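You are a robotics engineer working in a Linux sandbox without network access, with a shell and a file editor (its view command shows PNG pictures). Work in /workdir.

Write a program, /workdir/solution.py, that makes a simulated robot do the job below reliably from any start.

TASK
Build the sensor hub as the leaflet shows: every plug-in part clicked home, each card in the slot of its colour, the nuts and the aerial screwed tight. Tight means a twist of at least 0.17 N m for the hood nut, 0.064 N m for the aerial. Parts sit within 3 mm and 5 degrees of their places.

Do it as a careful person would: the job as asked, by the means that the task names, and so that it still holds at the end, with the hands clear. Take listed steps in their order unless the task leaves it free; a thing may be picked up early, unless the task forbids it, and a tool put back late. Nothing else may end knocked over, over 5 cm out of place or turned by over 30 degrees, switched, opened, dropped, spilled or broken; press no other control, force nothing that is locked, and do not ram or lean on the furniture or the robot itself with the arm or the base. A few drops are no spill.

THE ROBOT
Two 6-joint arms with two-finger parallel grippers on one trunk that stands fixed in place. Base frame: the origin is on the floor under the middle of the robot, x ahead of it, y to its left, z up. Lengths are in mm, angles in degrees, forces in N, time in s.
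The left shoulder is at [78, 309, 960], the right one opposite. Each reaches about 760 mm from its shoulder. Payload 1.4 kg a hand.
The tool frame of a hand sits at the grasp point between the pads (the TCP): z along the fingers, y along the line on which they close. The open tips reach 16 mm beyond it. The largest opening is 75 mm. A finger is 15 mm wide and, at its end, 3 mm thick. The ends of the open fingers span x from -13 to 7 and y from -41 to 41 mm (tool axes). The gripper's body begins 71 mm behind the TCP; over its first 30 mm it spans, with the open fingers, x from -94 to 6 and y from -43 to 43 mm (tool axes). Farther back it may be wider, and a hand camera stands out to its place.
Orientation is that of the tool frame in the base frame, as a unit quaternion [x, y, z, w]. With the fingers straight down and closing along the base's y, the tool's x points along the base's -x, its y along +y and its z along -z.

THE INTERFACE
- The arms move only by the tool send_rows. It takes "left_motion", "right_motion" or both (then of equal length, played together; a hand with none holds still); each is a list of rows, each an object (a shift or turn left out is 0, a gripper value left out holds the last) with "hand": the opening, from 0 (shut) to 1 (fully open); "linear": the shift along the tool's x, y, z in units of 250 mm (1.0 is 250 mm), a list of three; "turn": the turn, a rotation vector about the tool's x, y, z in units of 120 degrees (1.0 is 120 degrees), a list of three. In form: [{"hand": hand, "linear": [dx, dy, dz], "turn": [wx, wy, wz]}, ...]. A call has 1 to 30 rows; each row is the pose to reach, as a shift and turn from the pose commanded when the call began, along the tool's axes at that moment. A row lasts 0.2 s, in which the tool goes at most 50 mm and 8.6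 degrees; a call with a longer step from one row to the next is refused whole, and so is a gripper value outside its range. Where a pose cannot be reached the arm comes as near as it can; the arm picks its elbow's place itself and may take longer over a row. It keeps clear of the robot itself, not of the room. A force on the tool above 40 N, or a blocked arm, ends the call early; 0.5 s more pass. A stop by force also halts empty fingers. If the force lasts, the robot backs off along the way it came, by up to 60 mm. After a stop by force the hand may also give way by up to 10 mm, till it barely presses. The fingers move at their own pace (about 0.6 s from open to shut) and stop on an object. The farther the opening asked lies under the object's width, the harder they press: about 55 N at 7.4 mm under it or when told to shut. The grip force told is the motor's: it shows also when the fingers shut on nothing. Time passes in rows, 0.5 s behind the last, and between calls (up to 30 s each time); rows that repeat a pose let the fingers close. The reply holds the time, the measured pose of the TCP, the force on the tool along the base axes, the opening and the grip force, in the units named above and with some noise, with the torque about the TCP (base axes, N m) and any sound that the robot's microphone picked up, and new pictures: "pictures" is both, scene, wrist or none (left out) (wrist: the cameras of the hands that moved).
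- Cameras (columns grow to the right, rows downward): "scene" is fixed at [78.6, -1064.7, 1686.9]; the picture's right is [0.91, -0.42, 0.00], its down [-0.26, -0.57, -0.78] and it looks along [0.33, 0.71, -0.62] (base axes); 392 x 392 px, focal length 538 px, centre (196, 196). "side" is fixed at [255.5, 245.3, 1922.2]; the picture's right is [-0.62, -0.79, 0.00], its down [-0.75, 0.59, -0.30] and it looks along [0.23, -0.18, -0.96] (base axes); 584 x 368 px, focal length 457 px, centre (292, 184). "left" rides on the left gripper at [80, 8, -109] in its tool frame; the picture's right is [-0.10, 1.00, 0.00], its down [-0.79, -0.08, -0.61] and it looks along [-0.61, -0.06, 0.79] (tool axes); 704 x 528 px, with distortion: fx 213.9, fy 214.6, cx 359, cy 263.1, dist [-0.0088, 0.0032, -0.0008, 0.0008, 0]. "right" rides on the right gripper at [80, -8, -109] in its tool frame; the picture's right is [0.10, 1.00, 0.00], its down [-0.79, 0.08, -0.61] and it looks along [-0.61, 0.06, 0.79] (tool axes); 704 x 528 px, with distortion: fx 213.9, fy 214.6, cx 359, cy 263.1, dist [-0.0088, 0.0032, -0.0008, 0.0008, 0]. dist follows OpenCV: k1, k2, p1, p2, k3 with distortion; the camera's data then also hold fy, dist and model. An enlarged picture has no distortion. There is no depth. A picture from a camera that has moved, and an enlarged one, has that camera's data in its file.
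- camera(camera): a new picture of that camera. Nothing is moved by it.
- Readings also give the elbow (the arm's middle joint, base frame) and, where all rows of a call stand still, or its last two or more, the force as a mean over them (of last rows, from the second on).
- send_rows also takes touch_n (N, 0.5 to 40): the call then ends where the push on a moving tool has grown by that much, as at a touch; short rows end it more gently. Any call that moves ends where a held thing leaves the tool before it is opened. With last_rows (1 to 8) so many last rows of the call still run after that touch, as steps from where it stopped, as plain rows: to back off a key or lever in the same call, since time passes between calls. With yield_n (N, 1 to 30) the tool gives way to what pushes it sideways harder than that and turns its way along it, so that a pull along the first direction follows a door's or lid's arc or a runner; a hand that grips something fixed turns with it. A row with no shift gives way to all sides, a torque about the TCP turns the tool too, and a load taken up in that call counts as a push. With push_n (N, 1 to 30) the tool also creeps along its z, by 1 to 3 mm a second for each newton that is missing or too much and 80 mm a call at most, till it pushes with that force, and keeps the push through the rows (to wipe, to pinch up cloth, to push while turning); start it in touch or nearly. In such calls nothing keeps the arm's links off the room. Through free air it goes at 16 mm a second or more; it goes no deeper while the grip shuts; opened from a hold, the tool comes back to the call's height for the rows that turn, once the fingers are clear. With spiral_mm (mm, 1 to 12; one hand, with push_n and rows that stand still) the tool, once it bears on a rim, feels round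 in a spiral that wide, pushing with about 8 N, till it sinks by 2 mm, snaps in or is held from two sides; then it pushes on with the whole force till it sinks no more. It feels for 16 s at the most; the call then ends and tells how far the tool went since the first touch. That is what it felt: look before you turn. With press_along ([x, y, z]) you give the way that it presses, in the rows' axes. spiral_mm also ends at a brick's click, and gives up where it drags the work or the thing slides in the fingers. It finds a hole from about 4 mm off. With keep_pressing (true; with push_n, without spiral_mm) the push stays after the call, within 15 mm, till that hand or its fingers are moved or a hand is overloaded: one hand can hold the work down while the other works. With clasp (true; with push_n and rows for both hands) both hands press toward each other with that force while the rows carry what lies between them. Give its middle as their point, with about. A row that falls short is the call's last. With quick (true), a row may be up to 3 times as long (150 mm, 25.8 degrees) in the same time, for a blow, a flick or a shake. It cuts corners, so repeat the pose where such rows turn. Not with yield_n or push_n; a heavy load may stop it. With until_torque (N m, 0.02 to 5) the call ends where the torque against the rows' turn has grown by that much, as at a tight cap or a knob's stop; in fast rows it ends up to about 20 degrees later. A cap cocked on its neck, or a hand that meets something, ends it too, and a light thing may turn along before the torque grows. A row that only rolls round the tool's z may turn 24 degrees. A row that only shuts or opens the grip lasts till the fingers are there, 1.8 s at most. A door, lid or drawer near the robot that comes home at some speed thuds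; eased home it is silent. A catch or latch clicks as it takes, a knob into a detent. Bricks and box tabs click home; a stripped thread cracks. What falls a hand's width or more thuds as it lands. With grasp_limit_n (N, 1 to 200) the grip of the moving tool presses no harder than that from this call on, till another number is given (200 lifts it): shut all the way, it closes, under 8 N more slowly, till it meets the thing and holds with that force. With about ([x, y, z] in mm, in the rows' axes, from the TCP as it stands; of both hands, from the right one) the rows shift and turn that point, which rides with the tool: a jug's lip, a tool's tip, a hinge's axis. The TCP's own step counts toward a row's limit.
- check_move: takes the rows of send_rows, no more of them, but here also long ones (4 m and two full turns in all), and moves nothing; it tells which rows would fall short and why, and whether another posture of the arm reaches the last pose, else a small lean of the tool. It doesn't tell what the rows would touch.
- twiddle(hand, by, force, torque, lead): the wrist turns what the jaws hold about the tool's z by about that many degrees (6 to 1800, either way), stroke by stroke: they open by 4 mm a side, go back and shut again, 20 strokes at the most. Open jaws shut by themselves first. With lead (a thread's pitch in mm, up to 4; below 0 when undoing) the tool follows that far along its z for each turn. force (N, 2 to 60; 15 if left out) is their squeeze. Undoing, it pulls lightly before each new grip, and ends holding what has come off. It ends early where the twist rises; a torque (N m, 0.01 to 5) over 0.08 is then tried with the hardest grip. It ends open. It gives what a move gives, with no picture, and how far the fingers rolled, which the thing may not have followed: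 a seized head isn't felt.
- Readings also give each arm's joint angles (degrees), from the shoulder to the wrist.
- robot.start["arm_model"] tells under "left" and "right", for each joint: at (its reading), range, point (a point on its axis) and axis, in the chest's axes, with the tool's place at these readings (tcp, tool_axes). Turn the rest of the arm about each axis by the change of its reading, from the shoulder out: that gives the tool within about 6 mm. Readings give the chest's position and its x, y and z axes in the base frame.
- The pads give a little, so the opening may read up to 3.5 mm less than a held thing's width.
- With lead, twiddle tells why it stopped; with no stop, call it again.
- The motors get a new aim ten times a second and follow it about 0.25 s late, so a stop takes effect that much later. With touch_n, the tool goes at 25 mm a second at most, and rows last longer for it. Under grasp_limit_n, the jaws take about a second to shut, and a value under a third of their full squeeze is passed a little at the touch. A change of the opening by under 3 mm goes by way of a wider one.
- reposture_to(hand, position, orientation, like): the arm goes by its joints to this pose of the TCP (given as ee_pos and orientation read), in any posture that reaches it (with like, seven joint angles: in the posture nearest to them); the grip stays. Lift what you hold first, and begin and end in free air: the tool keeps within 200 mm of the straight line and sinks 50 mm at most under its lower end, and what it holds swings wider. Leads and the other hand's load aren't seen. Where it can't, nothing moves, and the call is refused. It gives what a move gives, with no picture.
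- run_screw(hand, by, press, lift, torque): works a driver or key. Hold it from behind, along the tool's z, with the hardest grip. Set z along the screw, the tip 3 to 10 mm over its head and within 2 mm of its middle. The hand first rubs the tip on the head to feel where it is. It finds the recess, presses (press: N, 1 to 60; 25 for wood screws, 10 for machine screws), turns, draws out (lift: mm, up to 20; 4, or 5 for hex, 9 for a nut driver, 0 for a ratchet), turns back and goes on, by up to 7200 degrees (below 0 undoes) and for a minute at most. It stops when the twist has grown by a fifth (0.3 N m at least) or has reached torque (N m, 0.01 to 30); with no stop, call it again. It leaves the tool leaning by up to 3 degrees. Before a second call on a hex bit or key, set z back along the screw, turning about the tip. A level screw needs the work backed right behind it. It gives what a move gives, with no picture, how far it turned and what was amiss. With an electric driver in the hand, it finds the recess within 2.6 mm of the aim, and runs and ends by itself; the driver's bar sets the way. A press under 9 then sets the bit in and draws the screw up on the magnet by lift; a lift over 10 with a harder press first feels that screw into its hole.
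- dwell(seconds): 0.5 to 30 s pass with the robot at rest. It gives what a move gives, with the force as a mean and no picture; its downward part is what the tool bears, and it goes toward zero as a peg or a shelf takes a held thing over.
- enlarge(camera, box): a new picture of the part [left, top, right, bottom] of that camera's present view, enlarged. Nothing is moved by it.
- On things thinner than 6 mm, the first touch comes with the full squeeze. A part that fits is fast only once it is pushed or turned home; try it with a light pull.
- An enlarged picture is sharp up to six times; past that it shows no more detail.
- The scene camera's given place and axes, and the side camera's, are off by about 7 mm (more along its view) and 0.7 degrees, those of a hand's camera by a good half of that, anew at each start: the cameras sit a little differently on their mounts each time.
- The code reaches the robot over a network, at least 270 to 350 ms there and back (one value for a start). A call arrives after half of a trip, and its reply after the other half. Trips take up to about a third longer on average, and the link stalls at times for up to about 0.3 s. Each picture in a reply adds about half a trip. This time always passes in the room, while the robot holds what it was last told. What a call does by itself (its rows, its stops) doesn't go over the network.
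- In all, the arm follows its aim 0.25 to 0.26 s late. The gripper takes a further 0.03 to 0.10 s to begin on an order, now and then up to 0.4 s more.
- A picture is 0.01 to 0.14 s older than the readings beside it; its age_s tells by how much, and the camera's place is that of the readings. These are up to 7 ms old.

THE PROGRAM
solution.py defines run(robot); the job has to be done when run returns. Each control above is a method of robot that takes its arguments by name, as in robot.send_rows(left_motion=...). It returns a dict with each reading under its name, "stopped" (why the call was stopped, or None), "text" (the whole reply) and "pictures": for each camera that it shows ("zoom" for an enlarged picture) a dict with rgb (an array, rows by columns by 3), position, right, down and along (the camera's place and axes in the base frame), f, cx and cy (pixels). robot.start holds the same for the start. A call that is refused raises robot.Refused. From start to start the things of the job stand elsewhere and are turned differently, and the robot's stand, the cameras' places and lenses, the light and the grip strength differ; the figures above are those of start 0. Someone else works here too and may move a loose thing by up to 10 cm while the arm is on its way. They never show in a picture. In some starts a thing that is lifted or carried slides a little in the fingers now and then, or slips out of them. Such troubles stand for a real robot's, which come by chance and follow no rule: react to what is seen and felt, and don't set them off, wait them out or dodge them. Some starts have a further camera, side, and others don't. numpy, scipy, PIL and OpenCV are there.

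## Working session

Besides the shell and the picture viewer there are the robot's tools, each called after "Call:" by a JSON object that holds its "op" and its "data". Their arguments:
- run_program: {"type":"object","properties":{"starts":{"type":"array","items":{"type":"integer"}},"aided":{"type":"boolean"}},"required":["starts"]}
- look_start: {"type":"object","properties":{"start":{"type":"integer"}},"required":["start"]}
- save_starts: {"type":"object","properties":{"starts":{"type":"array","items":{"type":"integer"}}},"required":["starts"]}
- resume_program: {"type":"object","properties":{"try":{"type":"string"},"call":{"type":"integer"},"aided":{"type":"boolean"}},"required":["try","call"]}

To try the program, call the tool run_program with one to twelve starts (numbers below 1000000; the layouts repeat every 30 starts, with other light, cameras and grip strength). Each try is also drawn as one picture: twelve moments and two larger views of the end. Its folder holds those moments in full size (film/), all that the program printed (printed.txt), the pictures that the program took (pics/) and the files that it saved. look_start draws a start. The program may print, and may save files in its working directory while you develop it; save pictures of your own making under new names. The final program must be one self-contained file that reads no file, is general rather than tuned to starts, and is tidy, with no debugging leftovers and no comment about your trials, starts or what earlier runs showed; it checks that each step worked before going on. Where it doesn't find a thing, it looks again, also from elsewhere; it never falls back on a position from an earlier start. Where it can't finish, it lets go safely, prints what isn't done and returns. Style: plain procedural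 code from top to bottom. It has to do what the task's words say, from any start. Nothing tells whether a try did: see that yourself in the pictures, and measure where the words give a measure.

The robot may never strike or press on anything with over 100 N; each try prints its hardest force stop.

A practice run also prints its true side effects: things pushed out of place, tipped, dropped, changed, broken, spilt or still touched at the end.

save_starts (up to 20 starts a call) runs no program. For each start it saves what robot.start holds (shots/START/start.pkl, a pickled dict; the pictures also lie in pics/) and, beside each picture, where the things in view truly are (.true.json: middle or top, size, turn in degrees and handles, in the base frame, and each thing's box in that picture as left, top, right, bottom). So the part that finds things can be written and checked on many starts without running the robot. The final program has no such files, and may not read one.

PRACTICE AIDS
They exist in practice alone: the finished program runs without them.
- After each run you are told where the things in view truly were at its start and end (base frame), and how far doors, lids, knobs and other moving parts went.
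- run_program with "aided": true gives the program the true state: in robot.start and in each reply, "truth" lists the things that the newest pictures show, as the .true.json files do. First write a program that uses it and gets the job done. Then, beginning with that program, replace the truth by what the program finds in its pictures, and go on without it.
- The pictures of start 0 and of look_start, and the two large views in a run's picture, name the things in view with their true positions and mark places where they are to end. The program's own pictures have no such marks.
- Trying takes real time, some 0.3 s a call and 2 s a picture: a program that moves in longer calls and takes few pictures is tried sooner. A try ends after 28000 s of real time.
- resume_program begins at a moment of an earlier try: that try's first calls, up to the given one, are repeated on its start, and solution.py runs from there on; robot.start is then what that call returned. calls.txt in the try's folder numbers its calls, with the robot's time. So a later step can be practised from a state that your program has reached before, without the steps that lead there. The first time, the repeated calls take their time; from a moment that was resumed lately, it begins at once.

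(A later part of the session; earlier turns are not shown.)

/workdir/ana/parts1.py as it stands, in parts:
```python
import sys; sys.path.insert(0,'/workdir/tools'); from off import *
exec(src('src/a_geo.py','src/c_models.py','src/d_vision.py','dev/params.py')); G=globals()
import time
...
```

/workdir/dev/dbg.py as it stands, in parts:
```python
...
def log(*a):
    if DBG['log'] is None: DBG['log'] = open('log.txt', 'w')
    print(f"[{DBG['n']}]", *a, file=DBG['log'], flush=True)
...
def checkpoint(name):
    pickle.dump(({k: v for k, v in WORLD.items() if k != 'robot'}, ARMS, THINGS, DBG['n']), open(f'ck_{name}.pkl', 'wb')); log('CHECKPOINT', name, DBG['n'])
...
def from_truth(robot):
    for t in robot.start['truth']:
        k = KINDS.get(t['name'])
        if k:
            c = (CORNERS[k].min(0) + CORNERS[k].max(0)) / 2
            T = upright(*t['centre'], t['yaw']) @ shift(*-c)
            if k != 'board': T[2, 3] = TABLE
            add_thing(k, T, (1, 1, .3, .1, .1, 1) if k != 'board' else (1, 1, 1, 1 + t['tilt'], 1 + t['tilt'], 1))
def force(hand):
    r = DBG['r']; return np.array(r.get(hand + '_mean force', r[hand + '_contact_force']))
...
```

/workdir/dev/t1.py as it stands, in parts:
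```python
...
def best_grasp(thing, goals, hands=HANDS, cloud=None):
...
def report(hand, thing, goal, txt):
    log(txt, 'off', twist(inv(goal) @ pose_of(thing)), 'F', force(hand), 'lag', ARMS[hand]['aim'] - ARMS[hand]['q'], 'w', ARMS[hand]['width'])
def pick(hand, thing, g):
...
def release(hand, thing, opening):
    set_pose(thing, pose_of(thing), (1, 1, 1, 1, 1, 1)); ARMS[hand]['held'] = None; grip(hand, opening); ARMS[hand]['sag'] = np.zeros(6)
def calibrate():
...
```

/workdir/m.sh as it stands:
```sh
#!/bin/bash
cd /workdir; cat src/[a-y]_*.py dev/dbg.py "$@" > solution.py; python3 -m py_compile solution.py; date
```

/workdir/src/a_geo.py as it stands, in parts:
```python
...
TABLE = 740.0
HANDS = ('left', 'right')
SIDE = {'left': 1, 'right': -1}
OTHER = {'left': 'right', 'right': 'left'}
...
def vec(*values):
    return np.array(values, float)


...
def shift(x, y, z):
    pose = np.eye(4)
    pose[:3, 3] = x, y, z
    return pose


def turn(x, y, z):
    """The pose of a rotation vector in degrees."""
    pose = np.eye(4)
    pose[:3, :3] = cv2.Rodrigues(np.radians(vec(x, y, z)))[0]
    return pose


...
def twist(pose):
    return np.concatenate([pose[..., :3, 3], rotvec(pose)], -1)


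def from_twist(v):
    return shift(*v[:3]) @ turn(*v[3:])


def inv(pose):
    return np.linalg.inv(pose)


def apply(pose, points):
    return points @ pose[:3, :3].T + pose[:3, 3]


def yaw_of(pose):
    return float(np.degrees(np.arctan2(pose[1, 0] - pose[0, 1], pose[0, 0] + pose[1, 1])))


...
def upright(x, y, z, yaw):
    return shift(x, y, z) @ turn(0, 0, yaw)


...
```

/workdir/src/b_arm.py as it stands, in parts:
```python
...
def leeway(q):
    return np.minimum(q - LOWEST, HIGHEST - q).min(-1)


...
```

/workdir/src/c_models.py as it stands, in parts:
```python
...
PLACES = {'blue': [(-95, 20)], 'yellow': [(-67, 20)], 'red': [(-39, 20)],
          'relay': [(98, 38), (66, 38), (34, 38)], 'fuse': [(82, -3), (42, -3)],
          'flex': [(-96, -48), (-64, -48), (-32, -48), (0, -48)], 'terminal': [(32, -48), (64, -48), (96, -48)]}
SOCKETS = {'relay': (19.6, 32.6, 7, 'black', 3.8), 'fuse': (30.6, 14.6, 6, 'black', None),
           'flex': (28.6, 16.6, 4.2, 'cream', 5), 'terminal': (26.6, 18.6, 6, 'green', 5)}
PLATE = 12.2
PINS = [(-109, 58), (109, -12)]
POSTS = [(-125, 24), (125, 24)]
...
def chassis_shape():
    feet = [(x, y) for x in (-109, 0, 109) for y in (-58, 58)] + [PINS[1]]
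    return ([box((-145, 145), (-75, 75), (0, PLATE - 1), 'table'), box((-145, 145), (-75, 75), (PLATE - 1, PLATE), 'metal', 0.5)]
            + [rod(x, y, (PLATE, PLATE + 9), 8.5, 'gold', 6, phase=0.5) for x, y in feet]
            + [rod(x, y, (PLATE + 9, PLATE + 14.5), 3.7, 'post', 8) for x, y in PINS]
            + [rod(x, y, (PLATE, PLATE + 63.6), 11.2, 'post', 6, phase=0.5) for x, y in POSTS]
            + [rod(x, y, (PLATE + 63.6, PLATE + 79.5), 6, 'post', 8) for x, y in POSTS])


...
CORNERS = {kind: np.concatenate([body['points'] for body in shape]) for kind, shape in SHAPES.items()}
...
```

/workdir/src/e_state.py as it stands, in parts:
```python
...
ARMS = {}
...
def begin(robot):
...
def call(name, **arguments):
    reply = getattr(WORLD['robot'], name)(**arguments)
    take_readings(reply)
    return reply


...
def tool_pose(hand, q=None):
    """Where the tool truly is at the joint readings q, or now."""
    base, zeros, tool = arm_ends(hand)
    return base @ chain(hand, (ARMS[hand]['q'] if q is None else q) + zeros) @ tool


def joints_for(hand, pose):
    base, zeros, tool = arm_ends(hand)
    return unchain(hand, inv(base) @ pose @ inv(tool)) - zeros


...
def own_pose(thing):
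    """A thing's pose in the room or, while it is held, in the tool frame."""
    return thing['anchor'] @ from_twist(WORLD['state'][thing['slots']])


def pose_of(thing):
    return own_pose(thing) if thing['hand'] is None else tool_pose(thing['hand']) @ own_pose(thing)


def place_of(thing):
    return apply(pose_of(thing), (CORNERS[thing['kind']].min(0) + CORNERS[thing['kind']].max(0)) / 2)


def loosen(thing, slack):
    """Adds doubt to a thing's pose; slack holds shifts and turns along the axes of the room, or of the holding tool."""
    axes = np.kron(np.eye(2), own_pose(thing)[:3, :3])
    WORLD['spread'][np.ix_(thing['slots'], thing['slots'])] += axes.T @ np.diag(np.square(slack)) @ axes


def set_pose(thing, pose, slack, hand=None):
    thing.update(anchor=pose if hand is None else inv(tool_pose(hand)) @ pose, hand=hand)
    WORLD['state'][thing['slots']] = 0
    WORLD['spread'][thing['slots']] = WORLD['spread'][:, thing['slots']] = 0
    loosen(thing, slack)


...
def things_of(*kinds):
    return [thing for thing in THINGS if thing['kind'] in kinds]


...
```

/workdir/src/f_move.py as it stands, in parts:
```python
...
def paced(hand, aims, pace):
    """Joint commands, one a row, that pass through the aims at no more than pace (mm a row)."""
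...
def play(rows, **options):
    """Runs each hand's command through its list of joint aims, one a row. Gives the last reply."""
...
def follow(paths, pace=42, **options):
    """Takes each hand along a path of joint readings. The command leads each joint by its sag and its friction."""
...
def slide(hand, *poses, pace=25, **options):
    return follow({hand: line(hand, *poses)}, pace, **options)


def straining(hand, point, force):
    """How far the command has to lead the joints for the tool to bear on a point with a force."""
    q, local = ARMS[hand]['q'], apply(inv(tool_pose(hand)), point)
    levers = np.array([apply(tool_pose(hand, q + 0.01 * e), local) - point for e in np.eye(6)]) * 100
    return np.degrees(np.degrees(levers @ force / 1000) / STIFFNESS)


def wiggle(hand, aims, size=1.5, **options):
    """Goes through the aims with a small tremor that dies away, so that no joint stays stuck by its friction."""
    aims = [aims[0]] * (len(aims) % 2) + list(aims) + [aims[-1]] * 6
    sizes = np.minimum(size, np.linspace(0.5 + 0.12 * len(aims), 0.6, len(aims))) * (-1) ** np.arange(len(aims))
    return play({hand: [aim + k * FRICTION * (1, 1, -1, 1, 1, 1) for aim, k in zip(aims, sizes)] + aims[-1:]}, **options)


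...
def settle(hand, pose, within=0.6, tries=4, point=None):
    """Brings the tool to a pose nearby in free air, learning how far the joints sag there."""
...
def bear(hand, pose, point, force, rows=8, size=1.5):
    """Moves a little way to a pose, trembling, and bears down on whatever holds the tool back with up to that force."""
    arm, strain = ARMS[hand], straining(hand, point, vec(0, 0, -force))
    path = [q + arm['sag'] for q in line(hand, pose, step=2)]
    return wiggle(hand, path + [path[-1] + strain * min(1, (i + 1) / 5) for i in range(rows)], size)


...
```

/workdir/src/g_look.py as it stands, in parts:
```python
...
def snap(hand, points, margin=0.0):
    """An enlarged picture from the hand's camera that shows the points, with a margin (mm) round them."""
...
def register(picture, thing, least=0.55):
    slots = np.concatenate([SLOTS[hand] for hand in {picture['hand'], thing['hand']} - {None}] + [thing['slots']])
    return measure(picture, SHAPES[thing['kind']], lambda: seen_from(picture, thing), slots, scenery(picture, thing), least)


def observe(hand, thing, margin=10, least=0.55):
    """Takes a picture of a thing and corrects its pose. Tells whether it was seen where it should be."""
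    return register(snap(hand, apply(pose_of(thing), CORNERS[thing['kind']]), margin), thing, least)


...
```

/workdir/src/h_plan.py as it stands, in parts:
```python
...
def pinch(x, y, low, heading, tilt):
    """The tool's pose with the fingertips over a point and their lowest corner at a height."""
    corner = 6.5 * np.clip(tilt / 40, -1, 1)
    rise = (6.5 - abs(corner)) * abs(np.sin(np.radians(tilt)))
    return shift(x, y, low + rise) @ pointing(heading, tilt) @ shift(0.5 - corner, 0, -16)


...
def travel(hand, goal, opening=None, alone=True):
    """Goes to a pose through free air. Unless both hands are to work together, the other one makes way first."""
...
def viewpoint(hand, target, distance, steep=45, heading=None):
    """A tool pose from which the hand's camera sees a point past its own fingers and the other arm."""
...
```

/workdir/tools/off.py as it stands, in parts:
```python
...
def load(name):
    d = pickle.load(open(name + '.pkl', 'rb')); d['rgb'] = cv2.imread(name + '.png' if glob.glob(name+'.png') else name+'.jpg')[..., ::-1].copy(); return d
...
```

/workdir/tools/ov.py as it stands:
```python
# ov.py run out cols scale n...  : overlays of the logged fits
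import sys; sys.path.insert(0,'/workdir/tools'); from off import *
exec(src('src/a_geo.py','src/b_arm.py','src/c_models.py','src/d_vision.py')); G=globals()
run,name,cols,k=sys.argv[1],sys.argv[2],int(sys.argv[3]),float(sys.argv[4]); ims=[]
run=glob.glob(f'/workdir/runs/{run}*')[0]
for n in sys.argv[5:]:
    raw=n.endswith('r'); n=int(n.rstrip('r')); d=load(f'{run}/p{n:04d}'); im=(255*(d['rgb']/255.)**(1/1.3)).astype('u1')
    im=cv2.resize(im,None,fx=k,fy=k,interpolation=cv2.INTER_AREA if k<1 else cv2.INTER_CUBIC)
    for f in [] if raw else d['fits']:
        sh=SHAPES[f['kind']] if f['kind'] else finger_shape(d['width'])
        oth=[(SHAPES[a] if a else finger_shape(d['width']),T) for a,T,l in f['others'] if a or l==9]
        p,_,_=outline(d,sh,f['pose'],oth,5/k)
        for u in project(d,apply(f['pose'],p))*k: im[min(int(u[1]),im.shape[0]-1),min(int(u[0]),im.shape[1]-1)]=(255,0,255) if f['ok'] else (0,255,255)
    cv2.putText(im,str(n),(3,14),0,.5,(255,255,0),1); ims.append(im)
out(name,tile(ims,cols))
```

```bash
cd /workdir && python3 - <<'E'
import re
s=open('src/c_models.py').read()
s=s.replace("PLATE = 12.2","PLATE = 16.7").replace("(0, PLATE - 1), 'table')","(4.5, PLATE - 1), 'table')")
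open('src/c_models.py','w').write(s)
E
cat > dev/t4.py <<'E'
def drag(chassis, goal):
    start = pose_of(chassis); change = twist(inv(start) @ goal)
    poses = [start @ from_twist(change * k) for k in np.linspace(0, 1, 8)]
    posts = sorted(POSTS, key=lambda p: -apply(poses[4], vec(*p, 0))[1]); holds = {}
    for hand, post in zip(HANDS, posts):
        options = [(min(leeway(joints_for(hand, p @ g)) for p in poses + [shift(0, 0, 50) @ start]), t, g) for h in range(0, 360, 15) for t in range(0, 56, 8) for g in [pinch(*post, PLATE + 35, h, t)]]
        holds[hand] = max(options, key=lambda o: min(o[0], 20) - o[1] / 10)[2]
    for hand in HANDS:
        travel(hand, shift(0, 0, 55) @ pose_of(chassis) @ holds[hand], 45, alone=False); observe(hand, chassis)
    for hand in HANDS: settle(hand, pose_of(chassis) @ holds[hand], 2, 2)
    call('send_rows', left_motion=[{'hand': 0}], right_motion=[{'hand': 0}]); log('w', [ARMS[h]['width'] for h in HANDS])
    holds = {h: inv(pose_of(chassis)) @ tool_pose(h) for h in HANDS}
    follow({h: [joints_for(h, p @ holds[h]) for p in poses[1:]] for h in HANDS}, 10)
    for h in HANDS: log(h, 'off', twist(inv(goal) @ tool_pose(h) @ inv(holds[h])), force(h))
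    play({h: [ARMS[h]['q']] * 2 for h in HANDS}) if False else None
    play({h: paced(h, [ARMS[h]['aim'], ARMS[h]['q']], 10) for h in HANDS})
    set_pose(chassis, upright(*(tool_pose('left') @ inv(holds['left']))[:2, 3], TABLE, yaw_of(tool_pose('left') @ inv(holds['left']))), (5, 5, .3, .1, .1, 3))
    call('send_rows', left_motion=[{'hand': .6}], right_motion=[{'hand': .6}])
    for hand in HANDS: slide(hand, shift(0, 0, 70) @ tool_pose(hand)); observe(hand, chassis)
    log('chassis off', twist(inv(goal) @ pose_of(chassis)))
def insert(thing, goal, wall):
    board = things_of('board')[0]
    got = best_grasp(thing, [goal()])
    if not got: log('no grasp', thing['kind'], place_of(thing), yaw_of(pose_of(thing))); return False
    hand, g, _ = got; log('INSERT', thing['kind'], hand, g['width'], g['cost'])
    pick(hand, thing, g); tool = lambda h: goal(h) @ inv(own_pose(thing))
    travel(hand, tool(45)); observe(hand, board); settle(hand, tool(wall + 6), 1.5, 2)
    for h in (wall + 3, wall + 2):
        p = snap(hand, goal()[:3, 3], 70); register(p, board); register(p, thing); report(hand, thing, goal(), 'seen')
        log('settle', settle(hand, tool(h), .5, point=goal()[:3, 3]), ARMS[hand]['q']); report(hand, thing, goal(), f'at {h}')
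    bear(hand, tool(0), goal()[:3, 3], 2); report(hand, thing, goal(), 'borne')
    for f in (4, 7, 10, 14, 18, 23, 28):
        aim = joints_for(hand, tool(0)) + ARMS[hand]['sag'] + straining(hand, goal()[:3, 3], vec(0, 0, -f))
        r = play({hand: paced(hand, [ARMS[hand]['aim'], aim], 8) + [aim] * 2}); report(hand, thing, goal(), f'press {f}')
        if 'click' in r['text'] or r['stopped']: break
    play({hand: paced(hand, [ARMS[hand]['aim'], ARMS[hand]['q'] + ARMS[hand]['sag']], 15)})
    release(hand, thing, g['width'] + 6); slide(hand, shift(0, 0, 50) @ tool_pose(hand))
    p = snap(hand, goal()[:3, 3], 70); register(p, board); register(p, thing); report(hand, thing, goal(), 'free')
    return True
def main(robot):
    begin(robot); from_truth(robot); calibrate(); checkpoint('cal')
    board, chassis = things_of('board')[0], things_of('chassis')[0]
    if pose_of(chassis)[0, 3] > 520:
        drag(chassis, shift(-70, 0, 0) @ pose_of(chassis) @ turn(0, 0, 35)); return
    goal = lambda h=0: pose_of(chassis) @ shift(0, 0, PLATE + 10.6 + h)
    hand, g, _ = best_grasp(board, [goal()]); eye = OTHER[hand]
    pick(hand, board, g)
    tool = lambda h: goal(h) @ inv(own_pose(board))
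    travel(hand, tool(90)); settle(hand, tool(85), 2)
    travel(eye, viewpoint(eye, apply(goal(), vec(60 * SIDE[hand], 0, 10)), 260, 55), alone=False)
    def look():
        loosen(board, (1, 1, 2, 1, 1, 1))
        for h in (hand, eye):
            p = snap(h, apply(pose_of(chassis), CORNERS['chassis']), 10); register(p, board); register(p, chassis)
    for h in (45, 13, 12):
        look(); settle(hand, tool(h), .6 if h < 20 else 1.5); report(hand, board, goal(), f'at {h}')
    bear(hand, tool(0), goal()[:3, 3], 3); report(hand, board, goal(), 'borne')
    wiggle(hand, [ARMS[hand]['q'] + ARMS[hand]['sag'] * .3], 1)
    release(hand, board, g['width'] + 14)
    slide(hand, shift(0, 0, 60) @ tool_pose(hand)); look(); report(hand, board, goal(), 'free')
    checkpoint('board')
    for kind in ('relay', 'fuse', 'flex', 'terminal'):
        places = list(PLACES[kind])
        for thing in things_of(kind):
            if len(places) >= len(PLACES[kind]) - 1 and insert(thing, lambda h=0: pose_of(board) @ shift(*places[0], h), SOCKETS[kind][2]): places.pop(0)
    checkpoint('plugs')
E
./m.sh dev/t1.py dev/t4.py; cat ana/parts1.py
```

```text
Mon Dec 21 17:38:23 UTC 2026
import sys; sys.path.insert(0,'/workdir/tools'); from off import *
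exec(src('src/a_geo.py','src/c_models.py','src/d_vision.py','dev/params.py')); G=globals()
import time
def relay(P):
    globals().update(P)
    return [box((-7.5,7.5),(-14,14),(bh,h),'orange',r),box(span(0,bw),span(0,bl),(0,bh),'black'),box(span(kx,kw),(-16,-14),(k0,k1),'orange'),box(span(mx,mw),span(my,ml),(h,h+.1),'white')]
def fuse(P):
    globals().update(P)
    return [box((-13,13),span(0,w),(0,h),'purple',r)]+[box(span(s*bx,bw),span(0,w+.2),(0,bh),'white') for s in (-1,1)]
def flex(P):
    globals().update(P)
    return [box((-12,12),(-6,6),(0,h),'cream',r),box(span(kx,kw),(-8,-6),(k0,k1),'cream'),box(span(tx,tw),span(ty,.4),(h,t0),'brown'),box(span(tx,ew),span(ty,et),(t0,t1),'black',.5)]
def terminal(P):
    globals().update(P)
    return [box((-11,11),(-7,7),(0,h),'green',r),box(span(kx,kw),(-9,-7),(k0,k1),'green')]+[b for x in (-px,0,px) for b in (box(span(x,ww),(-7.1,-7),(w0,w1),'black'),rod(x,sy,(h,h+.2),sd,'white'))]
def card(P,c='red'):
    globals().update(P)
    n0,n1=span(ny,nw)
    return [box(span(0,t),(-28,28),(nh,ph),c),box(span(0,t),(-28,n0),(0,nh),c),box(span(0,t),(n1,28),(0,nh),c),box(span(0,bt),span(0,bl),(b0,b1),c,r),rod(0,dy,(b1,b1+.1),dd,'white'),
            box(span(0,t+.1),(g0,g1),(gz0,gz1),'gold'),box(span(0,t+.1),(g2,g3),(gz0,gz1),'gold')]
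def nut(P):
    globals().update(P)
    return [rod(0,0,(0,h),22,'black',20)]
def aerial(P):
    globals().update(P)
    return [rod(0,0,(0,z0),d0,'gold'),rod(0,0,(z0,z1),d1,'black'),rod(0,0,(z1,z2),d1,'black',top=d2),rod(0,0,(z2,z3),d2,'black',top=d3),rod(0,0,(z3,z3+2),d3,'black',top=d3-3)]
PP={'relay':dict(bh=4,h=27,r=1,bw=15.2,bl=28.2,kx=3.8,kw=3,k0=1,k1=5,mx=0,mw=7,my=-10.5,ml=3.5),
'fuse':dict(w=10,h=18,r=1,bx=8,bw=6,bh=5),
'flex':dict(h=13,r=1,kx=5,kw=3,k0=1,k1=4,tx=-5.5,tw=10,ty=0,t0=32,t1=38,ew=10,et=4),
'terminal':dict(h=18,r=1,kx=5,kw=3,k0=1,k1=5,px=7,ww=4.4,w0=8,w1=13,sy=0,sd=4.4),
'card':dict(t=2,nh=6,ph=34,ny=10,nw=3,bt=12,bl=32,b0=34,b1=44,r=1,dy=10,dd=5,g0=-19,g1=8,g2=12,g3=20,gz0=.5,gz1=5.5),
'nut':dict(h=11),'aerial':dict(z0=10,d0=11,z1=24,d1=11,z2=28,d2=7,z3=62,d3=6)}
def support(d,shape,pose,others=()):
    p,n,c=outline(d,shape,pose,others,4)
    if len(p)<5: return 0
    o,r=responses(d,project(d,apply(pose,p)),n,c,1.5,1.0)
    return np.minimum(r.max(1),.3).sum()/.3-.4*len(p)
def recog(d,shape,poses,search,slack):
    res=[]
    for T in poses:
        T,sh,_=fit(d,shape,T,slack,reach=24,search=search); res.append((support(d,shape,T),sh,T))
    res.sort(key=lambda a:-a[0]); return res
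if __name__=='__main__':
  V={};ims=[]
  for name,run,pre,W,yaws in [('relay','004_start1','relay',upright(310,330,740,34),[0]),('fuse','004_start1','fuse',upright(355,220,740,175),[0]),('flex','004_start1','flex',upright(374,-247,740,133),[0]),
     ('terminal','008_start8','terminal',upright(280,-109,740,-20),[0]),('card','004_start1','card',upright(421,340,744,-55),[0,90,180,270]),('nut','004_start1','nut',upright(447,-258,740,0),[0]),('aerial','004_start1','aer',upright(370,-333,744,0),[0])]:
    m=G[name](PP[name]); V[name]=[]
    for i in range(5 if name!='aerial' else 3):
        d=load(f'runs/{run}/{pre}{i}'); C=campose(d); t=time.time()
        Ws=[W@turn(0,0,y) for y in yaws]
        if name=='card': Ws=[w@turn(0,s*81,0)@shift(0,0,-22) for w in Ws for s in (-1,1)]
        res=recog(d,m,[inv(C)@w for w in Ws],220,(20,20,20,4,4,6))
        T,sh,_=fit(d,m,res[0][2],(10,10,10,3,3,3),reach=24)
        V[name].append([d,T]); print(name,i,'%.2f'%sh,twist(C@T),'%.1fs'%(time.time()-t))
        ims.append(cv2.resize(overlay(G,d,m,T,k=2),(300,225),interpolation=cv2.INTER_AREA))
  out('a',tile(ims,5)); pickle.dump({k:[v[1] for v in vs] for k,vs in V.items()},open('ana/parts1.pkl','wb'))
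```

Call:
{"op": "run_program", "data": {"starts": [0,16], "aided": true}}

```text
start 0: the program ran to its end; ended at 82 s after 47 calls; force stops 0; side effects: none; picture: runs/017_start0/film.png
truly, at the start (base frame, mm): hub chassis middle [580.0, 40.0, 786.0], turned -90.0 degrees; main board middle [715.0, 348.0, 763.0], turned 7.0 degrees; hub hood middle [645.0, -275.0, 780.0], turned -90.0 degrees; blue sensor card middle [423.0, 244.0, 744.0], turned -124.0 degrees; yellow sensor card middle [399.0, 393.0, 744.0], turned -116.0 degrees; red sensor card middle [505.0, 506.0, 744.0], turned -67.0 degrees; relay middle [702.0, 121.0, 753.0], turned 71.0 degrees; relay middle [508.0, 223.0, 753.0], turned 1.0 degrees; relay middle [402.0, 167.0, 753.0], turned 79.0 degrees; fuse carrier middle [412.0, -116.0, 749.0], turned 165.0 degrees; fuse carrier middle [387.0, -157.0, 749.0], turned 27.0 degrees; flex connector middle [400.0, 71.0, 759.0], turned 96.0 degrees; flex connector middle [447.0, -450.0, 759.0], turned -54.0 degrees; flex connector middle [571.0, -261.0, 759.0], turned -91.0 degrees; flex connector middle [756.0, -259.0, 759.0], turned 147.0 degrees; terminal plug middle [467.0, 113.0, 749.0], turned -75.0 degrees
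truly, at the end (base frame, mm): hub chassis middle [515.0, 51.0, 786.0], turned -63.0 degrees; main board middle [715.0, 348.0, 763.0], turned 7.0 degrees; hub hood middle [645.0, -275.0, 780.0], turned -90.0 degrees; blue sensor card middle [423.0, 244.0, 744.0], turned -124.0 degrees; yellow sensor card middle [399.0, 393.0, 744.0], turned -116.0 degrees; red sensor card middle [505.0, 506.0, 744.0], turned -67.0 degrees; relay middle [702.0, 121.0, 753.0], turned 71.0 degrees; relay middle [506.0, 227.0, 754.0], turned -6.0 degrees; relay middle [391.0, 168.0, 753.0], turned 59.0 degrees; fuse carrier middle [412.0, -116.0, 749.0], turned 165.0 degrees; fuse carrier middle [387.0, -157.0, 749.0], turned 27.0 degrees; flex connector middle [398.0, 69.0, 759.0], turned 103.0 degrees; flex connector middle [447.0, -450.0, 759.0], turned -54.0 degrees; flex connector middle [571.0, -261.0, 759.0], turned -91.0 degrees; flex connector middle [756.0, -259.0, 759.0], turned 147.0 degrees; terminal plug middle [402.0, 90.0, 749.0], turned -63.0 degrees

start 16: the program ran to its end; ended at 580 s after 266 calls; force stops 0; side effects: none; picture: runs/017_start16/film.png
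truly, at the start (base frame, mm): hub chassis middle [462.0, 80.0, 786.0], turned -80.0 degrees; main board middle [551.0, 410.0, 765.0], turned -85.0 degrees; hub hood middle [549.0, -247.0, 780.0], turned -177.0 degrees; blue sensor card middle [325.0, 292.0, 744.0], turned -103.0 degrees; yellow sensor card middle [380.0, 585.0, 744.0], turned 113.0 degrees; red sensor card middle [434.0, 376.0, 752.0], turned -178.0 degrees; relay middle [287.0, 366.0, 753.0], turned 73.0 degrees; relay middle [328.0, 16.0, 753.0], turned 40.0 degrees; relay middle [279.0, 200.0, 753.0], turned -36.0 degrees; fuse carrier middle [336.0, 352.0, 749.0], turned -146.0 degrees; fuse carrier middle [296.0, 110.0, 749.0], turned 27.0 degrees; flex connector middle [424.0, -347.0, 759.0], turned 89.0 degrees; flex connector middle [352.0, -112.0, 759.0], turned 177.0 degrees; flex connector middle [293.0, -24.0, 759.0], turned 180.0 degrees; flex connector middle [467.0, -384.0, 759.0], turned -71.0 degrees; terminal plug middle [613.0, 55.0, 749.0], turned 154.0 degrees
truly, at the end (base frame, mm): hub chassis middle [462.0, 81.0, 786.0], turned -80.0 degrees; main board middle [462.0, 81.0, 779.0], turned -80.0 degrees; hub hood middle [549.0, -247.0, 780.0], turned -177.0 degrees; blue sensor card middle [325.0, 292.0, 744.0], turned -103.0 degrees; yellow sensor card middle [380.0, 585.0, 744.0], turned 113.0 degrees; red sensor card middle [434.0, 376.0, 752.0], turned -178.0 degrees; relay middle [515.0, -9.0, 781.0], turned -79.0 degrees; relay middle [510.0, 22.0, 781.0], turned -81.0 degrees; relay middle [279.0, 200.0, 753.0], turned -36.0 degrees; fuse carrier middle [473.0, 0.0, 778.0], turned -81.0 degrees; fuse carrier middle [466.0, 39.0, 778.0], turned -80.0 degrees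; flex connector middle [424.0, -347.0, 759.0], turned 89.0 degrees; flex connector middle [397.0, 167.0, 788.0], turned -80.0 degrees; flex connector middle [403.0, 136.0, 787.0], turned -80.0 degrees; flex connector middle [467.0, -384.0, 759.0], turned -71.0 degrees; terminal plug middle [613.0, 55.0, 749.0], turned 154.0 degrees
```

```bash
cd /workdir; grep -v "see p" runs/017_start0/log.txt | tail -6; grep -v "see p" runs/017_start16/log.txt | sed -n 4,200p | cut -c1-150
```

```text
[30] CHECKPOINT cal 30
[40] w [11.1, 11.1]
[41] left off [ 3.21 33.84  3.74  3.1  -1.72  2.53] [ 7.5  4.1 -1.4]
[41] right off [-3.45 -8.65  1.31 -0.98  0.28  1.65] [-3.  -2.   1.3]
[47] chassis off [-3.25 22.81 -0.05  0.03  0.09 -4.16]
[47] CHECKPOINT end 47
[39] settle True [-0.15 -0.39  0.78  0.19  0.16  0.2 ]
[40] width 39.6 of 39
[42] in hand vs plan [-0.52 -0.17  0.82 -0.01 -0.18  0.12]
[48] at 45 off [-1.04 -0.59 44.95 -0.28  0.19  0.07] F [-0.3  0.2 -1.7] lag [-0.01 -0.52 -0.15 -0.03  0.34  0.08] w 39.6
[53] at 13 off [-0.14 -0.33 11.52 -0.12  0.17 -0.05] F [ 2.  -0.5 -1.2] lag [-0.06 -0.66 -0.34  0.35  0.3  -0.02] w 39.6
[58] at 12 off [ 0.27  0.5  11.41  0.07 -0.04  0.08] F [ 2.9 -1.9 -1. ] lag [ 0.01 -0.84 -0.18  0.21  0.32 -0.11] w 39.6
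[59] borne off [ 1.16  1.32  5.8   0.36 -0.42 -0.01] F [ 0.8 -1.3  4.1] lag [ 0.05  0.83  0.37 -0.41 -0.04 -0.03] w 39.6
[64] free off [ 0.98 -0.4   0.29 -0.5  -0.01  0.05] F [ 2.1 -0.7 -0.1] lag [ 0.01 -1.17  0.    0.22  0.01  0.04] w 53.4
[64] CHECKPOINT board 64
[64] INSERT relay left 28 1.44
[71] settle True [ 0.99  0.49  0.58 -0.13  0.23  0.07]
[72] width 27.1 of 28
[74] in hand vs plan [-0.97 -0.16  2.24  0.07  4.32  0.23]
[79] seen off [ 1.46 -0.96 11.57 -0.14 -0.82 -0.02] F [-4.   0.5 -0.4] lag [ 0.08  0.05 -0.21 -0.05 -0.04 -0.05] w 27.1
[83] settle False [ 27.49  54.19  70.59  28.5   58.5  -42.1 ]
[83] at 10 off [ 0.59  0.63  9.54  0.16  0.04 -0.07] F [-0.9  0.3  0.4] lag [-0.02 -0.28 -0.12  0.4  -0.2   0.06] w 27.0
[84] seen off [ 1.85  1.    9.46  0.14 -0.56 -0.23] F [-0.9  0.3  0.4] lag [-0.02 -0.28 -0.12  0.4  -0.2   0.06] w 27.0
[88] settle False [ 27.61  54.09  71.19  28.39  58.7  -42.2 ]
[88] at 9 off [ 0.5  -1.41  7.04  0.02 -0.19 -0.33] F [-0.1  0.1 -0.1] lag [-0.   -0.34 -0.33  0.44  0.28  0.19] w 27.0
[89] borne off [ 1.51  1.07  4.66  0.23 -0.27  0.19] F [-3.7  2.3  3.3] lag [-0.04  0.82  0.39  0.69  0.81 -0.11] w 27.0
[90] press 4 off [ 0.66  1.6   4.42  0.25 -0.18  0.31] F [-0.45  0.6   4.29] lag [ 0.04  1.57  0.79  1.12  1.33 -0.14] w 27.0
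[91] press 7 off [0.4  1.55 3.54 0.37 0.03 0.27] F [-0.27 -0.16  6.01] lag [-0.02  2.65  1.44  1.79  2.04 -0.07] w 27.0
[92] press 10 off [-0.72  1.8   1.85  0.38  0.11  0.39] F [ 0.63 -0.7   8.3 ] lag [ 0.06  3.73  1.82  2.74  2.85 -0.08] w 27.0
[93] press 14 off [-1.25  1.58 -0.66  0.41  0.21  0.42] F [-0.84  0.54 13.13] lag [ 0.06  5.09  2.4   4.05  4.01 -0.11] w 27.0
[94]    > send_rows None heard: snap
[94] press 18 off [-1.42  1.22 -4.44  0.34  0.39  0.42] F [-1.38  0.53 16.83] lag [ 0.02  6.18  3.25  5.24  5.12 -0.12] w 27.0
[95] press 23 off [-2.85 -0.45 -6.59  0.01  0.71  0.53] F [-1.8   1.48 22.27] lag [ 0.02  8.01  4.08  6.25  6.52 -0.23] w 27.0
[96] press 28 off [ -4.81  -2.43 -10.54  -0.48   1.15   0.66] F [-1.63  1.15 25.42] lag [ 0.03  9.61  4.97  7.28  7.96 -0.24] w 27.0
[100] free off [ 1.38  0.14 -0.56  0.21 -0.47  0.97] F [ 0.3 -0.3 -0.7] lag [-0.03 -0.94 -0.83  0.84  0.08  0.27] w 34.0
[100] INSERT relay left 28 0.4444444444444444
[106] settle True [ 0.33  0.08 -1.28  0.02 -0.18  0.  ]
[107] width 27.4 of 28
[109] in hand vs plan [ 1.96  0.23 -1.27  1.16  1.87  1.32]
[114] seen off [-0.64  1.47 13.3  -0.02  0.14 -0.02] F [-1.4  0.4 -0.1] lag [-0.03 -0.3   0.08 -0.16 -0.02  0.08] w 27.4
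[118] settle False [ 28.72  60.72  52.72  53.71  70.89 -46.9 ]
[118] at 10 off [ 0.07 -0.58  8.18 -0.14  0.02 -0.  ] F [-1.1  0.4 -0.1] lag [ 0.   -0.42 -0.05  0.07  0.02  0.06] w 27.4
[119] seen off [-0.25 -0.5   8.12 -0.23 -0.04 -0.09] F [-1.1  0.4 -0.1] lag [ 0.   -0.42 -0.05  0.07  0.02  0.06] w 27.4
[120] settle True [ 28.79  60.71  52.6   53.79  71.2  -46.7 ]
[120] at 9 off [-0.39 -0.17  8.63 -0.08  0.17  0.09] F [ 0.3 -0.6 -0.2] lag [ 0.   -0.47  0.19 -0.21 -0.11 -0.01] w 27.4
[121] borne off [ 3.66  0.94  3.94  0.56 -0.7  -0.25] F [ 4.7 -1.5  4.4] lag [-0.17  0.83  0.29  0.6   0.39  0.05] w 27.4
[122] press 4 off [ 2.81  0.97  3.2   0.4  -0.58 -0.17] F [-2.34  1.15  2.58] lag [-0.08  1.42  0.81  0.61  0.62  0.03] w 27.4
[123] press 7 off [ 1.97  1.44  2.61  0.44 -0.5  -0.07] F [ 1.7  -0.89  6.41] lag [-0.01  2.51  1.29  0.95  0.91  0.  ] w 27.4
[124] press 10 off [ 2.03  0.76  0.48  0.29 -0.25 -0.14] F [-1.59  0.54  8.79] lag [-0.1   3.2   2.2   1.01  1.21 -0.02] w 27.4
[125]    > send_rows None heard: snap
[125] press 14 off [ 1.56  0.88 -3.93  0.2  -0.05 -0.11] F [-0.97 -0.04 11.71] lag [-0.09  4.15  2.98  1.63  1.55 -0.04] w 27.4
[126] press 18 off [ 0.7   0.68 -5.2   0.22  0.06 -0.07] F [-1.49  0.3  15.4 ] lag [-0.07  5.66  3.36  2.2   1.93 -0.08] w 27.4
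[127] press 23 off [ 0.28  0.28 -6.48  0.19  0.2  -0.07] F [-1.81  0.49 21.03] lag [-0.1   7.41  4.2   2.72  2.47 -0.1 ] w 27.4
[128] press 28 off [-1.44 -0.97 -8.32 -0.27  0.59 -0.01] F [-3.64  1.17 25.06] lag [-0.04  8.87  5.52  2.55  3.03 -0.1 ] w 27.4
[132] free off [ 1.88 -0.12 -1.73 -0.18  0.19 -1.16] F [-0.8  0.3 -0.6] lag [-0.12 -1.31 -0.71  0.65 -0.   -0.01] w 33.9
[132] INSERT fuse left 26 0.1111111111111111
[138] settle True [-0.22  0.05  0.04 -0.06 -0.32 -0.07]
[139] width 24.8 of 26
[141] in hand vs plan [-0.05  0.85  0.38  4.58  0.81  0.68]
[146] seen off [-1.   -0.35 11.81 -0.68  0.5   0.29] F [-1.5  1.7 -0.2] lag [ 0.06 -1.49  2.05 -1.31 -0.04  0.05] w 24.8
[150] settle False [33.23 71.36 33.29 70.42 92.29 45.6 ]
[150] at 9 off [ 0.63  0.58  6.02  0.26 -0.    0.23] F [ 1.4 -2.1  0.2] lag [-0.06 -0.46  0.06  0.28 -0.18 -0.11] w 24.8
[151] seen off [ 0.29  0.73  6.08 -0.24  0.04  0.34] F [ 1.4 -2.1  0.2] lag [-0.06 -0.46  0.06  0.28 -0.18 -0.11] w 24.8
[155] settle False [33.3  70.9  34.32 70.03 92.4  45.4 ]
[155] at 8 off [-0.74 -0.64  5.61 -0.29  0.28  0.06] F [ 2.3 -1.3  0. ] lag [-0.02 -0.8   0.78 -0.39  0.04  0.12] w 24.8
[156] borne off [ 0.06  1.31  1.75  0.4  -0.11  0.29] F [-0.7  0.4  0.3] lag [ 0.02  0.68  0.27  0.16  0.07 -0.11] w 24.8
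[157] press 4 off [-0.36  1.27  0.23  0.32  0.09  0.29] F [ 0.6  -0.34  2.99] lag [ 0.01  1.    1.04 -0.13  0.21 -0.11] w 24.8
[158] press 7 off [-0.53  1.33 -0.5   0.19  0.23  0.3 ] F [-0.29  0.21  5.62] lag [ 0.02  1.56  2.35 -0.75  0.57 -0.12] w 24.8
[159] press 10 off [-0.94  1.11 -0.94  0.37  0.19  0.29] F [ 1.46 -0.88 10.09] lag [ 0.    3.27  1.45  0.03  0.84 -0.12] w 24.8
[160] press 14 off [-1.57  1.45 -1.76  0.24  0.3   0.37] F [ 2.61 -1.75 12.97] lag [ 0.08  4.31  2.66 -0.41  1.32 -0.14] w 24.8
[161] press 18 off [-2.23  1.68 -2.51  0.2   0.5   0.3 ] F [ 0.7  -0.84 15.81] lag [ 0.1   5.42  3.76 -0.86  1.77 -0.05] w 24.8
[162] press 23 off [-1.6   0.52 -3.55  0.27  0.53  0.25] F [-0.76  0.2  20.57] lag [-0.06  7.42  3.89 -0.58  2.34 -0.16] w 24.8
[163] press 28 off [-3.34 -0.68 -5.85  0.01  0.92  0.26] F [ 0.39 -0.71 25.14] lag [-0.06  9.06  4.43 -0.75  2.63 -0.16] w 24.8
[167] free off [0.03 0.44 0.97 1.59 0.59 0.73] F [ 0.4 -0.4  0.1] lag [ 0.04  0.96 -0.52  0.82  0.02 -0.01] w 31.9
[167] INSERT fuse left 10 0.0
[173] settle True [ 0.19 -0.97 -0.48  0.09 -0.13  0.06]
[174] width 8.9 of 10
[176] in hand vs plan [ 0.21  0.11 -1.09  0.11 -1.59  0.45]
[181] seen off [-0.37  0.72 13.04  0.49 -0.22  0.39] F [ 1.  -0.6 -0.3] lag [ 0.01 -0.62  1.19 -0.44 -0.11  0.04] w 8.9
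[185] settle False [ 36.23  70.69  33.59  77.3   89.79 -41.5 ]
[185] at 9 off [ 1.39  2.22 13.93  0.46 -0.34 -0.01] F [ 1.9 -1.5  1.3] lag [ 0.02 -0.46  0.73 -0.37  0.01  0.17] w 8.9
[186] seen off [ 1.97  1.7  13.86  0.41 -0.38 -0.08] F [ 1.9 -1.5  1.3] lag [ 0.02 -0.46  0.73 -0.37  0.01  0.17] w 8.9
[187] settle True [ 36.23  71.11  34.41  76.7   89.79 -41.4 ]
[187] at 8 off [ 0.25 -0.05  7.08 -0.04  0.08  0.02] F [ 2.5 -1.9 -0.5] lag [-0.02 -0.82  1.09 -0.51 -0.01  0.11] w 8.9
[188] borne off [ 2.91 -0.66 -0.89  0.09 -0.45 -0.15] F [ 1.7 -1.5 -0.1] lag [-0.19  0.14  0.81 -0.03 -0.12  0.08] w 8.9
[189] press 4 off [ 2.25 -0.41 -1.57 -0.02 -0.48 -0.03] F [-0.39  0.04  2.68] lag [-0.08  0.75  1.05 -0.22 -0.43  0.07] w 8.9
[190] press 7 off [ 2.35 -0.67 -2.11 -0.06 -0.59 -0.02] F [ 0.15 -0.27  5.81] lag [-0.08  1.9   1.09 -0.27 -0.88  0.05] w 8.9
[191] press 10 off [ 2.33 -0.66 -2.7  -0.11 -0.53 -0.13] F [-0.12  0.06  7.21] lag [-0.08  2.7   1.75 -0.72 -1.45  0.13] w 8.9
[192] press 14 off [ 2.34 -0.99 -3.41 -0.16 -0.62 -0.01] F [ 3.01 -1.74 11.96] lag [-0.07  4.15  1.96 -0.91 -2.11  0.  ] w 8.9
[193] press 18 off [ 2.27 -1.33 -4.26 -0.23 -0.55 -0.03] F [ 1.58 -0.57 15.64] lag [-0.09  5.36  2.57 -1.36 -2.86 -0.03] w 8.9
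[194] press 23 off [ 1.72 -1.27 -5.11 -0.42 -0.51 -0.04] F [-1.96  1.3  19.08] lag [-0.01  6.76  3.6  -2.15 -3.72  0.02] w 8.9
[195] press 28 off [ 1.5  -2.17 -6.34 -0.68 -0.23 -0.1 ] F [ 0.47  0.01 23.62] lag [-0.07  7.84  5.15 -3.37 -4.57 -0.03] w 8.9
[199] free off [ 1.79 -0.27 -1.16  1.24 -0.03 -0.64] F [-1.6  0.5 -0.6] lag [-0.09  2.68 -4.52  2.99 -0.1   0.01] w 15.9
[199] no grasp flex [ 424. -347.  759.] 89.0
[199] INSERT flex left 24 0.1111111111111111
[205] settle True [-0.33  0.08  1.48 -0.01  0.15  0.15]
[206] width 23.0 of 24
[208] in hand vs plan [ 0.15 -0.12  2.05  0.2  -0.44 -0.  ]
[213] seen off [-1.19 -0.03  7.91 -0.45  0.01  0.19] F [ 0.7 -0.9  0.4] lag [ 0.09 -0.27  0.13 -0.16  0.09  0.23] w 23.0
[216] settle True [ 19.84  32.48 106.69  33.    94.38  32.2 ]
[216] at 7.2 off [-0.13 -0.24  6.06 -0.14 -0.01 -0.44] F [-0.1 -0.5 -0.7] lag [-0.01 -0.62  0.22 -0.19  0.12  0.32] w 23.0
[217] seen off [-0.18  0.    6.06 -0.16 -0.04 -0.4 ] F [-0.1 -0.5 -0.7] lag [-0.01 -0.62  0.22 -0.19  0.12  0.32] w 23.0
[221] settle False [ 19.79  32.21 107.03  32.72  94.6   32.5 ]
[221] at 6.2 off [-0.92  0.33  6.47  0.15 -0.01 -0.03] F [ 0.8 -0.7 -0.9] lag [ 0.05 -0.23  0.11 -0.1  -0.03  0.31] w 23.0
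[222] borne off [-0.24 -0.04  1.8  -0.06  0.07  0.17] F [ 0.1 -0.6  2.4] lag [ 0.01  0.36  0.7  -0.7   0.02  0.09] w 23.0
[223] press 4 off [-0.35 -0.09  1.61 -0.09 -0.04  0.23] F [ 0.9  -0.13  4.11] lag [ 0.08  0.87  0.89 -0.63  0.19  0.1 ] w 23.0
[224] press 7 off [-0.33 -0.32  1.42 -0.07  0.07  0.16] F [ 0.66 -0.06  6.99] lag [ 0.01  1.59  1.3  -0.67  0.2   0.11] w 23.0
[225] press 10 off [-0.31 -0.69  1.1  -0.13  0.1   0.14] F [0.96 0.17 9.85] lag [-0.01  2.28  1.69 -0.71  0.3   0.12] w 23.0
[226] press 14 off [-0.69 -0.81  0.49 -0.11  0.19  0.15] F [ 0.82 -0.22 13.73] lag [-0.01  3.21  2.18 -0.67  0.33  0.13] w 23.0
[227] press 18 off [-0.59 -0.97  0.33 -0.12  0.23  0.1 ] F [-0.16  0.87 17.  ] lag [-0.05  4.16  2.74 -0.71  0.43  0.15] w 23.0
[228] press 23 off [-1.08 -0.93 -0.22 -0.19  0.27  0.08] F [ 0.63  0.71 21.46] lag [ 0.02  5.29  3.45 -0.76  0.58  0.27] w 23.0
[229] press 28 off [-2.71 -3.2  -1.77 -0.5   0.56  0.09] F [ 0.07  0.5  25.59] lag [ 0.03  6.47  3.78 -0.84  0.71  0.28] w 23.0
[233] free off [-0.14  0.29  3.62  3.7   0.15 -0.66] F [ 0.4  0.  -0.9] lag [ 0.17 -1.11 -0.45  0.6   0.08  0.05] w 30.0
[233] INSERT flex left 24 0.0
[239] settle True [ 0.65  0.1   0.94  0.02 -0.15  0.1 ]
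[240] width 22.9 of 24
[242] in hand vs plan [ 0.12  0.46  1.03 -0.62 -0.44  0.29]
[246] seen off [-0.78  1.89 10.46  0.11  0.05  0.55] F [ 0.4 -1.   0.6] lag [ 0.12  0.09  0.19  0.01  0.   -0.07] w 22.9
[250] settle False [21.99 41.91 90.71 47.41 89.81 34.6 ]
[250] at 7.2 off [ 0.47  0.34  7.88  0.16 -0.08 -0.14] F [ 1.4 -0.4 -0.1] lag [-0.09 -0.35  0.14  0.06 -0.14  0.11] w 22.9
[251] seen off [ 0.53  0.18  7.57  0.13 -0.03 -0.13] F [ 1.4 -0.4 -0.1] lag [-0.09 -0.35  0.14  0.06 -0.14  0.11] w 22.9
[254] settle True [21.88 42.22 90.71 47.4  89.71 34.9 ]
[254] at 6.2 off [-0.09 -0.38  5.64 -0.18  0.05  0.28] F [ 0.   0.6 -0.7] lag [ 0.04 -0.38  0.24 -0.2  -0.02 -0.03] w 22.9
[255] borne off [ 0.05  0.19  1.14 -0.01  0.05  0.15] F [ 1.4 -0.7  2.1] lag [ 0.04  0.27  0.63 -0.64  0.16 -0.04] w 22.9
[256] press 4 off [-0.09  0.07  0.69 -0.02  0.16  0.23] F [-0.76  0.63  2.96] lag [ 0.02  0.72  0.89 -0.86  0.3  -0.14] w 22.9
[257] press 7 off [-0.3   0.19  0.29 -0.01  0.16  0.25] F [0.55 0.15 5.7 ] lag [ 0.05  1.45  1.24 -1.11  0.63 -0.12] w 22.9
[258] press 10 off [-0.64 -0.01 -0.05  0.    0.27  0.24] F [0.63 0.13 8.47] lag [ 0.04  2.22  1.55 -1.41  0.9  -0.11] w 22.9
[259] press 14 off [-0.82  0.19 -0.56  0.01  0.28  0.27] F [ 1.51 -0.25 12.56] lag [ 0.08  3.18  2.05 -1.77  1.35 -0.08] w 22.9
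[260] press 18 off [-0.77 -0.14 -0.88  0.02  0.4   0.18] F [-0.64  1.03 14.87] lag [ 0.    4.17  2.54 -2.21  1.73 -0.06] w 22.9
[261] press 23 off [-1.2  -0.22 -1.56 -0.02  0.4   0.14] F [ 1.34 -0.09 20.7 ] lag [ 0.06  5.39  3.1  -2.66  2.26  0.07] w 22.9
[262]    > send_rows None heard: snap
[262] press 28 off [-1.11 -0.63 -2.08 -0.19  0.53  0.08] F [ 0.26  0.34 25.  ] lag [ 0.02  6.48  3.93 -3.41  2.87  0.1 ] w 22.9
[263]    > send_rows None heard: pop
[266] free off [-0.13  0.66  2.27  3.1   0.06  0.13] F [-0.3  0.5 -1.1] lag [ 0.11 -1.08 -0.59  0.79  0.21 -0.07] w 29.9
[266] no grasp terminal [613.   55.  749.1] 154.0
[266] CHECKPOINT plugs 266
[266] CHECKPOINT end 266
```

```bash
cd /workdir && export OMP_NUM_THREADS=1 OPENBLAS_NUM_THREADS=1 && python3 tools/ov.py 017_start16 a 2 1 151r 167r 199r 266r; for d in runs/010* runs/017* runs/016*; do echo $d $(stat -c %y $d/solution.py | cut -c12-19) $(ls -t --time-style=+%T -l $d | sed -n 2p | awk '{print $6}') $(tail -1 $d/calls.txt | cut -c1-60); done; python3 - <<'E'
import pickle
c=pickle.load(open('/workdir/runs/017_start16/calls.pkl','rb'))
for i in (84,100,120,132,151,167,186,199,217,233,251,266):
    print(i,c[i-1][0],[(t['name'][:4],t['centre'],t['tilt'],t['foot_top_z']) for t in c[i-1][2].get('truth',[]) if t['foot_top_z'][0]>760])
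E
```

```text
runs/010_start14 16:48:48 16:50:02 35 54.6 s reposture_to
runs/010_start15 16:48:52 16:50:07 35 54.1 s reposture_to
runs/010_start19 16:49:16 16:50:25 35 51.8 s reposture_to
runs/010_start3 16:49:15 16:50:25 35 51.6 s reposture_to
runs/010_start8 16:48:49 16:50:05 35 52.1 s reposture_to
runs/010_start9 16:48:48 16:50:04 35 55.1 s reposture_to
runs/017_start0 17:39:01 17:41:05 47 82.0 s enlarge
runs/017_start16 17:39:00 17:57:57 266 580.0 s enlarge
runs/016_start16 17:31:51 17:35:18 65 123.8 s enlarge
84 enlarge [('main', [462.0, 81.0, 779.0], 0, [766.0, 792.0]), ('rela', [515.0, -8.0, 790.0], 5, [776.0, 805.0])]
100 enlarge [('main', [462.0, 81.0, 779.0], 0, [766.0, 792.0]), ('rela', [515.0, -9.0, 781.0], 3, [767.0, 795.0])]
120 send_rows [('main', [462.0, 81.0, 779.0], 0, [766.0, 792.0]), ('rela', [515.0, -9.0, 781.0], 3, [767.0, 795.0]), ('rela', [508.0, 25.0, 791.0], 1, [777.0, 805.0])]
132 enlarge [('main', [462.0, 80.0, 779.0], 0, [766.0, 792.0]), ('rela', [515.0, -9.0, 781.0], 3, [768.0, 795.0]), ('rela', [510.0, 22.0, 781.0], 1, [767.0, 795.0])]
151 enlarge [('main', [462.0, 81.0, 779.0], 0, [766.0, 792.0]), ('rela', [515.0, -9.0, 781.0], 3, [768.0, 795.0]), ('rela', [510.0, 22.0, 781.0], 1, [767.0, 795.0]), ('fuse', [473.0, -1.0, 783.0], 6, [773.0, 793.0])]
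167 enlarge [('main', [462.0, 81.0, 779.0], 0, [766.0, 792.0]), ('rela', [515.0, -9.0, 781.0], 3, [768.0, 795.0]), ('rela', [510.0, 22.0, 781.0], 1, [767.0, 795.0]), ('fuse', [473.0, -1.0, 778.0], 0, [769.0, 787.0])]
186 enlarge [('main', [462.0, 81.0, 779.0], 0, [766.0, 792.0]), ('rela', [515.0, -9.0, 781.0], 3, [768.0, 795.0]), ('rela', [509.0, 22.0, 781.0], 1, [767.0, 795.0]), ('fuse', [473.0, -1.0, 778.0], 0, [769.0, 787.0]), ('fuse', [467.0, 39.0, 793.0], 2, [784.0, 803.0])]
199 enlarge [('main', [462.0, 81.0, 779.0], 0, [766.0, 792.0]), ('rela', [515.0, -9.0, 781.0], 3, [768.0, 795.0]), ('rela', [510.0, 22.0, 781.0], 1, [767.0, 795.0]), ('fuse', [473.0, -1.0, 778.0], 0, [769.0, 787.0]), ('fuse', [466.0, 39.0, 778.0], 0, [769.0, 787.0])]
217 enlarge [('main', [462.0, 81.0, 779.0], 0, [766.0, 792.0]), ('rela', [515.0, -9.0, 781.0], 3, [768.0, 795.0]), ('rela', [510.0, 22.0, 781.0], 1, [767.0, 795.0]), ('fuse', [473.0, -1.0, 778.0], 0, [769.0, 787.0]), ('fuse', [466.0, 39.0, 778.0], 0, [769.0, 787.0]), ('flex', [397.0, 167.0, 792.0], 1, [773.0, 811.0])]
233 enlarge [('main', [462.0, 80.0, 779.0], 0, [766.0, 792.0]), ('rela', [515.0, -9.0, 781.0], 2, [768.0, 795.0]), ('rela', [510.0, 22.0, 781.0], 1, [767.0, 795.0]), ('fuse', [473.0, -1.0, 778.0], 0, [769.0, 787.0]), ('fuse', [466.0, 39.0, 778.0], 0, [769.0, 787.0]), ('flex', [397.0, 167.0, 788.0], 0, [769.0, 807.0])]
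251 enlarge [('main', [462.0, 81.0, 779.0], 0, [766.0, 792.0]), ('rela', [515.0, -9.0, 781.0], 2, [768.0, 795.0]), ('rela', [510.0, 22.0, 781.0], 1, [768.0, 795.0]), ('fuse', [473.0, -1.0, 778.0], 0, [769.0, 787.0]), ('fuse', [466.0, 39.0, 778.0], 0, [769.0, 787.0]), ('flex', [397.0, 167.0, 788.0], 0, [769.0, 807.0]), ('flex', [403.0, 134.0, 793.0], 1, [774.0, 812.0])]
266 enlarge [('main', [462.0, 81.0, 779.0], 0, [766.0, 792.0]), ('rela', [515.0, -9.0, 781.0], 2, [768.0, 795.0]), ('rela', [510.0, 22.0, 781.0], 0, [768.0, 795.0]), ('fuse', [473.0, 0.0, 778.0], 0, [769.0, 787.0]), ('fuse', [466.0, 39.0, 778.0], 0, [769.0, 787.0]), ('flex', [397.0, 167.0, 788.0], 0, [769.0, 807.0]), ('flex', [403.0, 136.0, 787.0], 0, [768.0, 806.0])]
```

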